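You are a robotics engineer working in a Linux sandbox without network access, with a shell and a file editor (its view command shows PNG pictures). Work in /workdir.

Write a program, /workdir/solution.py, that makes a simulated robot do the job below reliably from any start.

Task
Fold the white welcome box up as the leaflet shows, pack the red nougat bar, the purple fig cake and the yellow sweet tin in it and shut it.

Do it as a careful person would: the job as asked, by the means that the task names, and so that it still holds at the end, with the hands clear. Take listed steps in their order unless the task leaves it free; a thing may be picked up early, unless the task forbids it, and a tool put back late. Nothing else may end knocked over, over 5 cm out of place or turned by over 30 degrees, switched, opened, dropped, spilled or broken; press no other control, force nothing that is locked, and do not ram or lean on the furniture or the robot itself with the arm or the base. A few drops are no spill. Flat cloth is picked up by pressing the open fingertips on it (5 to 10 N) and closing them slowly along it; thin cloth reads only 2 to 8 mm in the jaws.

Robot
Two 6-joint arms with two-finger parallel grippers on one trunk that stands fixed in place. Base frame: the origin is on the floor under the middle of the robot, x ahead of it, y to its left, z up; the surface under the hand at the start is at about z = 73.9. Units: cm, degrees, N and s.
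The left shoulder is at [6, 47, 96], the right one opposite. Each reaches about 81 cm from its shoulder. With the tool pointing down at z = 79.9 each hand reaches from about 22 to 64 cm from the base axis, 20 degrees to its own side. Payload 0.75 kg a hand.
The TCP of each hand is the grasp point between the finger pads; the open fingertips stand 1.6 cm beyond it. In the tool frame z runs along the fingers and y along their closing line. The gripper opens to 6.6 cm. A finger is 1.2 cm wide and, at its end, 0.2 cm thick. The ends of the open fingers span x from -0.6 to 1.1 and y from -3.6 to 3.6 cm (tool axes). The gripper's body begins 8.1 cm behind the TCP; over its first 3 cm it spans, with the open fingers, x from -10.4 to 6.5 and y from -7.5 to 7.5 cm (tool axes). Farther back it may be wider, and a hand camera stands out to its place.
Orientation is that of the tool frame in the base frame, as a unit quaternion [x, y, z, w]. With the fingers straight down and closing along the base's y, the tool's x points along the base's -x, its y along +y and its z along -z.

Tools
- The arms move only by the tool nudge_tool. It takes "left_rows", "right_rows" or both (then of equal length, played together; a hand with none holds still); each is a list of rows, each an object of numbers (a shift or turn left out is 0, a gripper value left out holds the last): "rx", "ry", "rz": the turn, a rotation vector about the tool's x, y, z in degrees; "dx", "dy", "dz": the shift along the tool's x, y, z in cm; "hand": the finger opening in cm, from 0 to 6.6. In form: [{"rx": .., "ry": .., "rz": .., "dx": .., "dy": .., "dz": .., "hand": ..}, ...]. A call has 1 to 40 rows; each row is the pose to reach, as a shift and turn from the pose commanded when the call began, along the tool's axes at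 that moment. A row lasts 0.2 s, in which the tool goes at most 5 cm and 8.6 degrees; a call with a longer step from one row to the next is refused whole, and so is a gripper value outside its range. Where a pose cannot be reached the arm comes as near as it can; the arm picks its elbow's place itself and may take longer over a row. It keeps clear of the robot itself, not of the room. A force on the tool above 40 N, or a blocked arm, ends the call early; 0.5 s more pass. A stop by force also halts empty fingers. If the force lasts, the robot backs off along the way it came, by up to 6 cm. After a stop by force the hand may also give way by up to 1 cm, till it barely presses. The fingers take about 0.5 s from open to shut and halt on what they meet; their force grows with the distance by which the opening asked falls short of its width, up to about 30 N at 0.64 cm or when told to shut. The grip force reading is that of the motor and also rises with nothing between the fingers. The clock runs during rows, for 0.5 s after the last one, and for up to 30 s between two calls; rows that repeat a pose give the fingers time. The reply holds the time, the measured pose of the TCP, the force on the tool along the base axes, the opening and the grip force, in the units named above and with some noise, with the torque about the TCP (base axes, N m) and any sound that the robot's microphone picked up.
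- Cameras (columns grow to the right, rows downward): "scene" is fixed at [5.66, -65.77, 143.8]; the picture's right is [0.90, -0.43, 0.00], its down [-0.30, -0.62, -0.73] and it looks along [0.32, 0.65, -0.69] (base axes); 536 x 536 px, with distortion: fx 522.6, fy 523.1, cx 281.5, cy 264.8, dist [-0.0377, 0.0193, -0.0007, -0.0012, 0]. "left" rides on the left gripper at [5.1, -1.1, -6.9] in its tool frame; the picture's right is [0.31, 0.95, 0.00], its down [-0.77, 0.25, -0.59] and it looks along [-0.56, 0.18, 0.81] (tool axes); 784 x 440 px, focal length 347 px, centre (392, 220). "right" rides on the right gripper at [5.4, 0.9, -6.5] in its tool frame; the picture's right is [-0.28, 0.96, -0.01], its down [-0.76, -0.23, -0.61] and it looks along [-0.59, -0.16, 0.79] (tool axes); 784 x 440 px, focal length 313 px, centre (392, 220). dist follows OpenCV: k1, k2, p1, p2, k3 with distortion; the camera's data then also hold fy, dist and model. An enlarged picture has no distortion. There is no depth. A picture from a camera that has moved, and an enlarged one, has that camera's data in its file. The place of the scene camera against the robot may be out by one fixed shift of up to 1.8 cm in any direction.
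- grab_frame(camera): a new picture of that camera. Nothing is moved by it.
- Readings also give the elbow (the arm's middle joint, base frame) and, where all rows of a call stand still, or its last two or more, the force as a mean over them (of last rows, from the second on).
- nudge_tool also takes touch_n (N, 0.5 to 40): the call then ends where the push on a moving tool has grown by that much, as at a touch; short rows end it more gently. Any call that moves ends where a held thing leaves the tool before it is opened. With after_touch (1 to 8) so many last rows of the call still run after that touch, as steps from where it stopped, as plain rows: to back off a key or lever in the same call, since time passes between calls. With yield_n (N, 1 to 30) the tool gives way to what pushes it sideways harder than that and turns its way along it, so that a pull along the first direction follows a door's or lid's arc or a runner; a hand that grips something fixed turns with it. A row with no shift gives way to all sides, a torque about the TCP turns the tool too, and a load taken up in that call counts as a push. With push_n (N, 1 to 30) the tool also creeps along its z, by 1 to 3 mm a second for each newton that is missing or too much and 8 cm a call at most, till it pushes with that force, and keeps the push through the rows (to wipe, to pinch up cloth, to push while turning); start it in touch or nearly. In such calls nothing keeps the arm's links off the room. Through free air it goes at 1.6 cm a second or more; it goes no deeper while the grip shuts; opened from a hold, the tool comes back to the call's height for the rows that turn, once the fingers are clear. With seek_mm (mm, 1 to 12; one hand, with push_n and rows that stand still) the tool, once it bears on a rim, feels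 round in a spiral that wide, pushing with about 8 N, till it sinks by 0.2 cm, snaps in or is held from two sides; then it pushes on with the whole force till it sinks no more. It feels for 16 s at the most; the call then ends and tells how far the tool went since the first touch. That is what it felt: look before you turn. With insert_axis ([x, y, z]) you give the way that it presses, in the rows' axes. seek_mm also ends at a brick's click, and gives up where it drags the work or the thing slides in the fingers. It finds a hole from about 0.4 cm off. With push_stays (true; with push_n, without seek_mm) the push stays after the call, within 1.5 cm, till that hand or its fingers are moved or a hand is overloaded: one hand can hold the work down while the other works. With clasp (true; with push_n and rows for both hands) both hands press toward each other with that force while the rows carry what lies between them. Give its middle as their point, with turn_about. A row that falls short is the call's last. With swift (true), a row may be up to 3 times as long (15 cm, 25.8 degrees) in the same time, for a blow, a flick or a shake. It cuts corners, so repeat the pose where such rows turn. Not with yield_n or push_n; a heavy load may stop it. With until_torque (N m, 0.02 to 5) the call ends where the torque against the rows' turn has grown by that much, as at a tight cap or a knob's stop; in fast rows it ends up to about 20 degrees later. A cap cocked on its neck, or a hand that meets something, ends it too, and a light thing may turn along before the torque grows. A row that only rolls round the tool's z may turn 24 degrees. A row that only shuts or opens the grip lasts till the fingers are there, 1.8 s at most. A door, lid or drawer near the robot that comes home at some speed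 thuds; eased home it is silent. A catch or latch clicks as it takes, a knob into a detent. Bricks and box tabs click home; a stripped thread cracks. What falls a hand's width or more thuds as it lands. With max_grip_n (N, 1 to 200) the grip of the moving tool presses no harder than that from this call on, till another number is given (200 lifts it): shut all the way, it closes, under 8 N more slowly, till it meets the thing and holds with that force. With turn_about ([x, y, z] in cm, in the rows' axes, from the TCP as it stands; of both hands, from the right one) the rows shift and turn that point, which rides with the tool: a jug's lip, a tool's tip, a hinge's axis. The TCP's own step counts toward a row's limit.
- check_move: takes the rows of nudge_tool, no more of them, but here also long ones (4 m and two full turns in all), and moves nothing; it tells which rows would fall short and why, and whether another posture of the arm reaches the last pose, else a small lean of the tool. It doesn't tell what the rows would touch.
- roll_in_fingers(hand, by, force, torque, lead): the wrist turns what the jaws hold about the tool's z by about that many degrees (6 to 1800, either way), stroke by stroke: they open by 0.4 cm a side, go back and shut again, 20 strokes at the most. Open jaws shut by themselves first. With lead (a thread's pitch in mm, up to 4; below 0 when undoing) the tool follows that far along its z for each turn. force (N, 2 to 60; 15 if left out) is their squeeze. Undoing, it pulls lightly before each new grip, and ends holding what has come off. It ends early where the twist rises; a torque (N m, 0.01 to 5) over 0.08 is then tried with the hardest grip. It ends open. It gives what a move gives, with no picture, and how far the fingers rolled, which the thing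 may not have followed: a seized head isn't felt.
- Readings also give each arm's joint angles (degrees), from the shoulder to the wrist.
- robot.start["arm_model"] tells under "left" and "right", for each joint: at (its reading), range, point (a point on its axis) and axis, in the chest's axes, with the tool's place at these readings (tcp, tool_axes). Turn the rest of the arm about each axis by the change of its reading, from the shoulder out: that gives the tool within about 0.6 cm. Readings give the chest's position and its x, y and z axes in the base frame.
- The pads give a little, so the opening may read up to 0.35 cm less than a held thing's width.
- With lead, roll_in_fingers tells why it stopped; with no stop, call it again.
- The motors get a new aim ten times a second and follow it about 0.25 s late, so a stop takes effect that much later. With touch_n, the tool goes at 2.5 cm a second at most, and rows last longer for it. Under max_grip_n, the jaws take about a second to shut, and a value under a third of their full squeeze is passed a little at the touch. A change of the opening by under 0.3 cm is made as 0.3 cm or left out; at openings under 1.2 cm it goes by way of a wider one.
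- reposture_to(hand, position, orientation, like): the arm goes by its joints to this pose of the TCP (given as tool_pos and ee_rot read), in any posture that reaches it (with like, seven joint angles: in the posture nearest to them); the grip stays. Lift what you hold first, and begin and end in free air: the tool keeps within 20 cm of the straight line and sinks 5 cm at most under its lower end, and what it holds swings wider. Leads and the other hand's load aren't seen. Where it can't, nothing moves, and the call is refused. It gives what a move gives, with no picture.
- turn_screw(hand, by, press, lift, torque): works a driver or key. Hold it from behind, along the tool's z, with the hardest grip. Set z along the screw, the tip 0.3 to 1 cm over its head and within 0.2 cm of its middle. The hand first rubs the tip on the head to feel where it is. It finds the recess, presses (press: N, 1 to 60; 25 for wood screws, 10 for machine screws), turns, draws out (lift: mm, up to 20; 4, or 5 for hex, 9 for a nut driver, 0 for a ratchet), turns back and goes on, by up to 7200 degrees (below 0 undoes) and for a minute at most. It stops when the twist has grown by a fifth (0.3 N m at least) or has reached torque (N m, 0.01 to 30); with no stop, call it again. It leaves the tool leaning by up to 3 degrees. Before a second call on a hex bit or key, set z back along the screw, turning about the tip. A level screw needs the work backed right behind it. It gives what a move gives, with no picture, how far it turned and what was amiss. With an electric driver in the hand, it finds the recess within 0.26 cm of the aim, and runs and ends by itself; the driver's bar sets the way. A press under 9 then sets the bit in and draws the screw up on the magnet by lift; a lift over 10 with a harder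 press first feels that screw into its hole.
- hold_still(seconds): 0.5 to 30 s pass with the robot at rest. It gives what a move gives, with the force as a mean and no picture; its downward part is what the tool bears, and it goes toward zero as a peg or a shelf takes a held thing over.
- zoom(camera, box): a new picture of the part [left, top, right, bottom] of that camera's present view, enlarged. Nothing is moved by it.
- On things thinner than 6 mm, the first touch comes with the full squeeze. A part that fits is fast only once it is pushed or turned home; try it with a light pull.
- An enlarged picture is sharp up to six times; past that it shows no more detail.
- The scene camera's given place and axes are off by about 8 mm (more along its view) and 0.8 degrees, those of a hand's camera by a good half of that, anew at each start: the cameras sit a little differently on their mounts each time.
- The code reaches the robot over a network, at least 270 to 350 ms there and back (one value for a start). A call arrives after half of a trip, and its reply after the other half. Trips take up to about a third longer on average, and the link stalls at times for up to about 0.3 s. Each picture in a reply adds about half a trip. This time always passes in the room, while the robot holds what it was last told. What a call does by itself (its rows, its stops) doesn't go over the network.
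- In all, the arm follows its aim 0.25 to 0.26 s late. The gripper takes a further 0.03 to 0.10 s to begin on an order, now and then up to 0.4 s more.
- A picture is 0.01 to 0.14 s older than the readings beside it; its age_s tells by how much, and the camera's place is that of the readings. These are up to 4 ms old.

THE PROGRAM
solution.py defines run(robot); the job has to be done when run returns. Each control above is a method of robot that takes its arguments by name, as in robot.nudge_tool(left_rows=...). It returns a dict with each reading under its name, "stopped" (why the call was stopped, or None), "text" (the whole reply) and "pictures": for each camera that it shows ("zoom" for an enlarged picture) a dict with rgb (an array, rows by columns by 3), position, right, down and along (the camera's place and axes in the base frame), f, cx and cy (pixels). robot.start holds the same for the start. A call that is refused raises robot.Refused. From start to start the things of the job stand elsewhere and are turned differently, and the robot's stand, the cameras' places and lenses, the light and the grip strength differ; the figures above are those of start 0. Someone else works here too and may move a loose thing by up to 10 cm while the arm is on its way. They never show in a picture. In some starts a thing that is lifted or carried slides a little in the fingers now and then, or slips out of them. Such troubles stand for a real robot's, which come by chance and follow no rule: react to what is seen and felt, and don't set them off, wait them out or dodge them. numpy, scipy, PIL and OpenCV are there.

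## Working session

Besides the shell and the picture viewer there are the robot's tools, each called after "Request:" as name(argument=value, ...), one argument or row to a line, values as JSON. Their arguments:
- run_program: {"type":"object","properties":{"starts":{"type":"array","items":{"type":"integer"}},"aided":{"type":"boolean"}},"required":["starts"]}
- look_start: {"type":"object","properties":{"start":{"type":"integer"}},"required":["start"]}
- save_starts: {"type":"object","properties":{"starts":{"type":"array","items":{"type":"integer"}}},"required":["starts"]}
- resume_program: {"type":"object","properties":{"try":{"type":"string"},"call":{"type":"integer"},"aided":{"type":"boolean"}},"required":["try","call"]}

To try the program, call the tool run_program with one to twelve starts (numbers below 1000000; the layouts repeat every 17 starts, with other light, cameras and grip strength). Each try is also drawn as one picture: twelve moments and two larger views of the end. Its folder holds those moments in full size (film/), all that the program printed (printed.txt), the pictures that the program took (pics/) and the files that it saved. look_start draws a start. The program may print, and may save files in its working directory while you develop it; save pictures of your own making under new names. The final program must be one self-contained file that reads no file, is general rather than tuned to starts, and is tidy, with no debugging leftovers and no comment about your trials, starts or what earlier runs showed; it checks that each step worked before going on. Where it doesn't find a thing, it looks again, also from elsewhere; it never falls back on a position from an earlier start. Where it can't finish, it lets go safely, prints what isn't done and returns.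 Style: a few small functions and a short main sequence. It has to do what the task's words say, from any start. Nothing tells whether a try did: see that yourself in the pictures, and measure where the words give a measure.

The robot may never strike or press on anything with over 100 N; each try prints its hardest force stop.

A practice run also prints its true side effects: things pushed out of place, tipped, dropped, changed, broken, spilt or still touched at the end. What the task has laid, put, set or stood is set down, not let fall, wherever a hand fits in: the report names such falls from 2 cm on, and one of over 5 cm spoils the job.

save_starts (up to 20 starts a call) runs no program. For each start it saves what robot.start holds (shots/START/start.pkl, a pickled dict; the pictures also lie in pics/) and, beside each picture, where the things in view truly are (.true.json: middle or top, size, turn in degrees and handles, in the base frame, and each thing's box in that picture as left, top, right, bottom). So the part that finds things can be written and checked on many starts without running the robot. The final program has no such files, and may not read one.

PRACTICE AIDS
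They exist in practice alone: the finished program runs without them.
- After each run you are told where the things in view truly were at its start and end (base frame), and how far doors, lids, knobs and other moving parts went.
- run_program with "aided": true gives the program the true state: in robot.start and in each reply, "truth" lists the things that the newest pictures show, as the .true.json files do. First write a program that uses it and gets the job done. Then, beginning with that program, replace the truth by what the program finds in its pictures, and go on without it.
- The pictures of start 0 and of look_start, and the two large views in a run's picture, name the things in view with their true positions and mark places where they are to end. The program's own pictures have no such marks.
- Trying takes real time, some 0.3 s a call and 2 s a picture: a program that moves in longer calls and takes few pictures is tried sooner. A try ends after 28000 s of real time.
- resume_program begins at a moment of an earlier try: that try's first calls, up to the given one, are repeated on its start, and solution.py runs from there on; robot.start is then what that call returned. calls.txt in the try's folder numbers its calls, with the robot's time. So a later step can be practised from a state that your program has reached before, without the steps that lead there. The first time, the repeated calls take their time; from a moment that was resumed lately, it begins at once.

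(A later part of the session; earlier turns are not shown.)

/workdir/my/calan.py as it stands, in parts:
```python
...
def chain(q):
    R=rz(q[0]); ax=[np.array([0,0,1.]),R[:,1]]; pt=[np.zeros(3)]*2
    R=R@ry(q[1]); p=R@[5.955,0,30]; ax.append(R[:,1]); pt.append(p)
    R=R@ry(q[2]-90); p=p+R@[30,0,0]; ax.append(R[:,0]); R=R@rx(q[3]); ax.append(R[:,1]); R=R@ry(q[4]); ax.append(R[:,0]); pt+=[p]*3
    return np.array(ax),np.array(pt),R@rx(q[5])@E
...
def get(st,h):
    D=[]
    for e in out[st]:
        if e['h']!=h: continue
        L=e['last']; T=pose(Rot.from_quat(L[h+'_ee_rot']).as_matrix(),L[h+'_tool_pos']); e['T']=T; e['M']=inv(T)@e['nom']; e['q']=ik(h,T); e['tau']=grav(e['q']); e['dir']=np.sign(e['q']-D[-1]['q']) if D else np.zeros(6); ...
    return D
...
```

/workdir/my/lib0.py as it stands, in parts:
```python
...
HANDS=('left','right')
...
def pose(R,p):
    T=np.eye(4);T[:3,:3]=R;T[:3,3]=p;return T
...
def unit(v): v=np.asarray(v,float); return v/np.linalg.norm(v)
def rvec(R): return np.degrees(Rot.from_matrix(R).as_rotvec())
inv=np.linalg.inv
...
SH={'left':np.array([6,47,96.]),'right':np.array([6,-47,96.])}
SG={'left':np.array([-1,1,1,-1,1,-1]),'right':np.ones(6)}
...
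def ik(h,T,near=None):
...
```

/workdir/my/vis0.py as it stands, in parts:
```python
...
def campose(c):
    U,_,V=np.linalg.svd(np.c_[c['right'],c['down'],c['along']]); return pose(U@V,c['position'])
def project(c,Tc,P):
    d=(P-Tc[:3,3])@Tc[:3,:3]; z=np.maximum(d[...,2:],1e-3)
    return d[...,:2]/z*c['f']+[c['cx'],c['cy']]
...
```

```bash
cd /workdir && cat > my/calan2.py <<'EOF'
__name__='x'; exec(open('my/calan.py').read())
def cols(e):
    h=e['h']; ax,pt,R=chain(e['q']); tip=e['T'][:3,3]+1.6*R[:,2]-SH[h]; k=np.pi/180
    rot=lambda a,p: np.r_[a,np.cross(a,tip-p)*k]
    tr=lambda a: np.r_[0,0,0,a]
    J=np.array([rot(a,p) for a,p in zip(ax,pt)]); I=np.eye(3); cam=e['nom'][:3,3]-SH[h]
    fa=ax[3]
    return dict(off=J,comp=(J*e['tau'][:,None])[1:5],back=(J*np.tanh(e['tau']/.03)[:,None])[3:6],dir=J*e['dir'][:,None],
      mount=[rot(R[:,i],cam) for i in range(3)]+[tr(R[:,i]) for i in range(3)],baset=[tr(I[i]) for i in range(3)],baser=[rot(I[i],0*tip) for i in range(2)],
      gain=J*(e['q'][:,None]-np.array([45*(1 if h=='right' else -1),30,80,0,60,0])[:,None])/57,link=[tr(unit(pt[2])),tr(fa)],
      twist=[rot(unit(pt[2]),pt[2]),rot(unit(np.cross(pt[2],ax[1])),pt[2]),rot(np.cross(fa,ax[2]),pt[2]),rot(np.cross(fa,ax[4]),pt[3]),rot(np.cross(ax[5],ax[4]),pt[3])],
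      ecc=np.r_[J*np.sin(e['q']*k)[:,None],J*np.cos(e['q']*k)[:,None]],
      foc=[tr(e['nom'][:3,2])*(e['nom'][2,3]-74)/-e['nom'][2,2]/50])
for st in (11,13,16):
  for h in HANDS:
    D=[e for e in get(st,h) if e['g']>130 and e['g']>.7*e['n']]; Y=[]
    for e in D:
        Tt=e['true']@inv(e['M']); Y.append(np.r_[rvec(Tt[:3,:3]@e['T'][:3,:3].T),((Tt-e['T'])@[0,0,1.6,1])[:3]])
    Y=np.array(Y); C=[cols(e) for e in D]; w=np.tile([1/.2]*3+[1/.07]*3,len(D))
    print(st,h,len(D),'mean',Y.mean(0),'sd',Y.std(0))
    for m in ('off mount','off mount baset','off mount baset baser','off mount baset comp','off mount baset back','off mount baset dir','off mount baset gain','off mount baset twist','off mount baset foc','off mount comp back'):
        A=np.vstack([np.vstack([c[k] for k in m.split()]).T for c in C]); Aw=A*w[:,None]
        x=np.linalg.solve(Aw.T@Aw+np.eye(A.shape[1])/9,Aw.T@(w*Y.ravel())); r=Y-(A@x).reshape(-1,6)
        print('   %-26s'%m,'%.2f %.3f'%(np.sqrt((r[:,:3]**2).mean()),np.sqrt((r[:,3:]**2).mean())),x if m in('off mount baset','off mount comp back') else '')
EOF
python3 my/calan2.py
```

```text
11 left 22 mean [ 1.85 -2.74 -4.73 -0.12 -0.06 -1.28] sd [0.45 0.53 0.6  0.74 0.58 0.43]
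   off mount                  0.34 0.165 
   off mount baset            0.33 0.160 [-1.4  -0.04  0.12  3.25  0.22  0.93 -0.16  0.42  1.38 -0.94  0.51  0.71  0.46  0.06 -0.12]
   off mount baset baser      0.33 0.158 
   off mount baset comp       0.32 0.159 
   off mount baset back       0.32 0.160 
   off mount baset dir        0.34 0.155 
   off mount baset gain       0.32 0.154 
   off mount baset twist      0.31 0.157 
   off mount baset foc        0.33 0.151 
   off mount comp back        0.32 0.163 [-0.99  1.04 -0.96  3.33  0.31  1.22 -0.23  0.41  1.5  -0.91  0.5   0.58 -0.05  0.12 -1.05 -0.6   0.06  0.02  0.18]
11 right 30 mean [-1.19  2.65 -0.97  0.29 -0.36 -0.01] sd [0.61 0.49 0.8  0.13 0.28 0.29]
   off mount                  0.25 0.163 
   off mount baset            0.19 0.095 [-0.21  0.48 -0.19  0.92  2.49  0.46 -0.15 -0.19  0.41 -0.02  0.11  0.    0.96  0.11  0.23]
   off mount baset baser      0.19 0.094 
   off mount baset comp       0.18 0.093 
   off mount baset back       0.19 0.095 
   off mount baset dir        0.19 0.092 
   off mount baset gain       0.18 0.093 
   off mount baset twist      0.19 0.092 
   off mount baset foc        0.19 0.094 
   off mount comp back        0.27 0.137 [-0.87  2.8  -2.62  0.72  3.08  0.23 -0.01 -0.22  0.16  0.04  0.09 -0.39 -0.12  0.13 -1.06 -0.07 -0.03 -0.02  0.  ]
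13 left 22 mean [-0.46  0.41  0.14  0.21  0.32  1.05] sd [0.28 0.41 0.29 0.56 0.39 0.21]
   off mount                  0.28 0.107 
   off mount baset            0.28 0.103 [ 0.04 -0.25 -0.02 -0.61  0.32 -0.05  0.16  0.19  0.07  0.73 -0.13 -1.18  0.19  0.08 -0.41]
   off mount baset baser      0.27 0.103 
   off mount baset comp       0.27 0.104 
   off mount baset back       0.28 0.104 
   off mount baset dir        0.27 0.103 
   off mount baset gain       0.27 0.102 
   off mount baset twist      0.27 0.098 
   off mount baset foc        0.28 0.101 
   off mount comp back        0.28 0.106 [ 0.27  0.75 -0.58 -0.57  0.05  0.07  0.1   0.19  0.28  0.74 -0.11 -1.12 -0.07  0.14 -0.46 -0.47  0.01  0.   -0.  ]
13 right 28 mean [-1.8  -0.14 -0.25  0.4   0.04  0.69] sd [0.53 0.54 0.39 0.84 0.58 0.28]
   off mount                  0.29 0.156 
   off mount baset            0.25 0.116 [ 0.45  0.31  0.66 -1.74 -0.12  0.5   0.07 -0.32  0.93  1.12  0.43 -0.59  0.39  0.44  0.6 ]
   off mount baset baser      0.23 0.108 
   off mount baset comp       0.24 0.116 
   off mount baset back       0.25 0.116 
   off mount baset dir        0.25 0.112 
   off mount baset gain       0.24 0.115 
   off mount baset twist      0.25 0.112 
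   off mount baset foc        0.25 0.116 
   off mount comp back        0.32 0.142 [ 0.59  1.78 -0.94 -1.93  0.53  0.8   0.06 -0.43  0.92  1.22  0.47 -1.13 -0.05 -0.08 -1.44  0.29  0.04 -0.04 -0.04]
16 left 18 mean [-1.95  0.19  0.83 -0.15 -0.08  0.3 ] sd [0.35 0.56 0.57 0.48 0.25 0.2 ]
   off mount                  0.47 0.194 
   off mount baset            0.44 0.156 [ 0.31 -0.2  -0.25 -1.34 -1.16  0.02  0.07  0.17 -0.02 -0.34  0.05 -0.38 -0.42  0.31 -0.48]
   off mount baset baser      0.39 0.159 
   off mount baset comp       0.41 0.158 
   off mount baset back       0.43 0.156 
   off mount baset dir        0.42 0.151 
   off mount baset gain       0.41 0.155 
   off mount baset twist      0.45 0.144 
   off mount baset foc        0.44 0.154 
   off mount comp back        0.48 0.185 [ 0.16 -0.5  -1.34 -1.41 -1.98  0.04  0.09  0.23  0.05 -0.39  0.08 -0.23 -0.06  0.81  0.25 -0.86 -0.05 -0.06 -0.19]
16 right 24 mean [ 0.28  1.62 -5.1   0.16  0.16 -0.14] sd [0.96 1.04 0.32 0.4  0.46 0.18]
   off mount                  0.26 0.122 
   off mount baset            0.26 0.117 [-0.2   0.53 -0.1   1.05 -0.06  2.5  -0.38 -0.04  2.24 -0.    0.7   0.1   0.12  0.15  0.27]
   off mount baset baser      0.26 0.110 
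   off mount baset comp       0.25 0.116 
   off mount baset back       0.26 0.117 
   off mount baset dir        0.25 0.116 
   off mount baset gain       0.25 0.117 
   off mount baset twist      0.25 0.117 
   off mount baset foc        0.26 0.117 
   off mount comp back        0.26 0.119 [-0.12  0.81 -0.96  1.    0.19  2.57 -0.42 -0.07  2.28  0.03  0.7  -0.08 -0.01  0.09 -0.53  0.24  0.01 -0.09 -0.02]
```

```bash
cd /workdir && cat > my/calan3.py <<'EOF'
__name__='x'; exec(open('my/calan.py').read())
for st in (11,13,16):
  for h in HANDS:
    D=get(st,h); qc=np.array([ik(h,e['cmd']) for e in D]); qm=np.array([e['q'] for e in D]); tau=np.array([e['tau'] for e in D])[1:]
    qj=np.array([np.delete(e['last'][h+'_joint angles'],2)*SG[h] for e in D])
    dq=(qj-qc)[1:]; mv=np.diff(qc,axis=0); s=f'{st} {h:5s}'
    for j in range(6):
        k=abs(mv[:,j])>3; A=np.c_[tau[k,j] if j in (1,2,3,4) else np.ones(k.sum()),-np.sign(mv[k,j])]; x=np.linalg.lstsq(A,dq[k,j],rcond=None)[0]; s+=' | %.3f %.2f (%.2f)'%(*x,np.std(dq[k,j]-A@x))
    print(s, abs(qj-qm).max(0))
    if st==13 and h=='right':
        for j in (1,2,4):
            o=np.argsort(mv[:,j]); print([(int(mv[i,j]),round(float(tau[i,j]),1),round(float(dq[i,j]),2)) for i in o])
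EOF
python3 my/calan3.py; cat > my/tip.py <<'EOF'
exec(open('my/lib0.py').read()); exec(open('my/vis0.py').read())
ims=[]
for st in (11,13,16):
    d=pickle.load(open(f'runs/007_start{st}/cal.pkl','rb'))['D']; s0=pickle.load(open(f'shots/{st}/start.pkl','rb')); row=[]
    for h,e in (('right',d[3]),('left',d[43])):
        c=e['pic']; c['rgb']=cv2.imdecode(c['rgb'],1); print(e['last'][h+'_grip_width'])
        for c,L,y in ((c,e['last'],0),(s0['pictures'][h],s0,-3.4),(s0['pictures'][h],s0,3.4)):
            T=pose(Rot.from_quat(L[h+'_ee_rot']).as_matrix(),L[h+'_tool_pos']); M=inv(T)@campose(c); u=project(c,M,np.array([.85,y,1.6]))
            im=cv2.warpAffine(c['rgb'],np.array([[4,0,140-4*u[0]],[0,4,140-4*u[1]]]),(280,280),flags=cv2.INTER_CUBIC); im=(255*(im/255.)**.6).astype('uint8'); cv2.circle(im,(140,140),3,(255,0,0),-1); row.append(im)
    ims.append(np.hstack(row))
cv2.imwrite('my/m.png',np.vstack(ims)[...,::-1])
EOF
python3 my/tip.py
```

```text
11 left  | 0.031 -0.01 (0.12) | 0.136 0.85 (0.12) | 0.143 0.37 (0.18) | 0.448 0.15 (0.12) | 0.293 0.19 (0.20) | -0.039 0.04 (0.14) [0.07 0.14 0.23 0.21 0.21 0.26]
11 right | -0.025 0.07 (0.13) | 0.138 0.80 (0.16) | 0.132 0.37 (0.23) | 0.154 0.27 (0.15) | 0.090 0.18 (0.18) | -0.131 0.13 (0.25) [0.08 0.12 0.11 0.18 0.21 0.21]
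13 left  | 0.036 0.02 (0.12) | 0.133 0.84 (0.27) | 0.149 0.33 (0.46) | 0.691 0.21 (0.22) | 0.865 0.18 (0.26) | -0.070 0.07 (0.19) [0.08 0.11 0.18 0.17 0.16 0.2 ]
13 right | -0.055 0.03 (0.15) | 0.140 0.85 (0.26) | 0.165 0.53 (0.38) | 0.369 0.17 (0.23) | 0.346 0.24 (0.29) | -0.148 0.15 (0.24) [0.08 0.14 0.24 0.39 0.24 0.37]
[(-26, 6.5, 1.98), (-24, 7.1, 1.95), (-22, 7.9, 1.87), (-20, 6.0, 1.37), (-19, 7.0, 1.59), (-17, 6.6, 1.63), (-14, 6.4, 1.6), (-14, 8.5, 2.24), (-13, 6.4, 1.9), (-11, 7.4, 1.85), (-6, 8.0, 2.32), (-2, 8.0, 2.19), (0, 7.7, 0.88), (0, 7.7, 0.44), (0, 8.8, 0.69), (1, 8.8, 0.58), (5, 8.1, 0.15), (5, 7.5, 0.62), (5, 6.4, 0.37), (7, 7.1, 0.52), (8, 8.7, 0.41), (12, 9.4, 0.71), (12, 7.9, 0.22), (17, 8.5, 0.52), (19, 7.5, 0.39), (20, 8.7, 0.06), (22, 9.3, -0.01), (23, 8.4, 0.22), (24, 9.1, -0.14)]
[(-70, 3.6, 1.84), (-62, 3.7, 1.83), (-52, 3.7, 1.56), (-33, 3.6, 1.11), (-30, 3.6, 0.8), (-21, 3.8, 1.27), (-17, 3.7, 1.07), (-15, 3.9, 0.8), (-13, 3.7, 1.39), (-11, 3.6, 0.32), (-11, 3.4, 1.1), (-9, 3.6, 0.54), (-2, 3.5, 0.65), (0, 3.5, 0.4), (1, 3.8, -0.2), (7, 3.7, -0.05), (9, 3.1, 0.1), (11, 3.5, 0.18), (11, 3.5, -0.4), (12, 3.4, 0.2), (18, 3.5, -0.45), (22, 3.5, 0.08), (22, 3.7, 0.48), (26, 3.9, 0.35), (30, 3.6, 0.4), (34, 3.5, -0.23), (42, 3.6, -0.45), (49, 3.8, 0.4), (70, 3.2, 0.08)]
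[(-70, 0.0, 0.15), (-62, 0.1, -0.06), (-43, -0.0, 0.4), (-35, 0.1, 0.56), (-27, 0.0, -0.18), (-22, 0.3, 0.28), (-21, 0.3, -0.24), (-18, -0.1, 0.21), (-18, 0.1, 0.62), (-17, 0.2, 0.29), (-14, 0.3, 0.44), (-14, 0.1, 0.24), (-13, 0.0, -0.07), (-12, 0.2, 0.01), (-2, -0.1, 0.06), (-2, 0.2, 0.21), (-2, 0.1, -0.13), (-1, 0.2, -0.12), (3, -0.1, 0.08), (9, 0.2, -0.16), (20, 0.2, 0.13), (24, -0.0, -0.44), (25, -0.0, -0.37), (30, -0.1, -0.32), (32, 0.0, -0.37), (36, -0.2, -0.14), (53, -0.1, -0.83), (57, -0.1, -0.71), (77, -0.2, -0.98)]
16 left  | 0.042 0.01 (0.10) | 0.142 0.90 (0.15) | 0.100 0.38 (0.24) | 0.821 0.15 (0.20) | 0.633 0.20 (0.19) | -0.018 0.02 (0.21) [0.08 0.13 0.23 0.15 0.17 0.22]
16 right | -0.034 0.10 (0.11) | 0.141 0.73 (0.10) | 0.126 0.38 (0.15) | 0.748 0.14 (0.22) | 0.042 0.22 (0.18) | -0.101 0.10 (0.19) [0.11 0.08 0.14 0.27 0.18 0.25]
0.0
0.0
0.0
0.0
0.0
0.0
```

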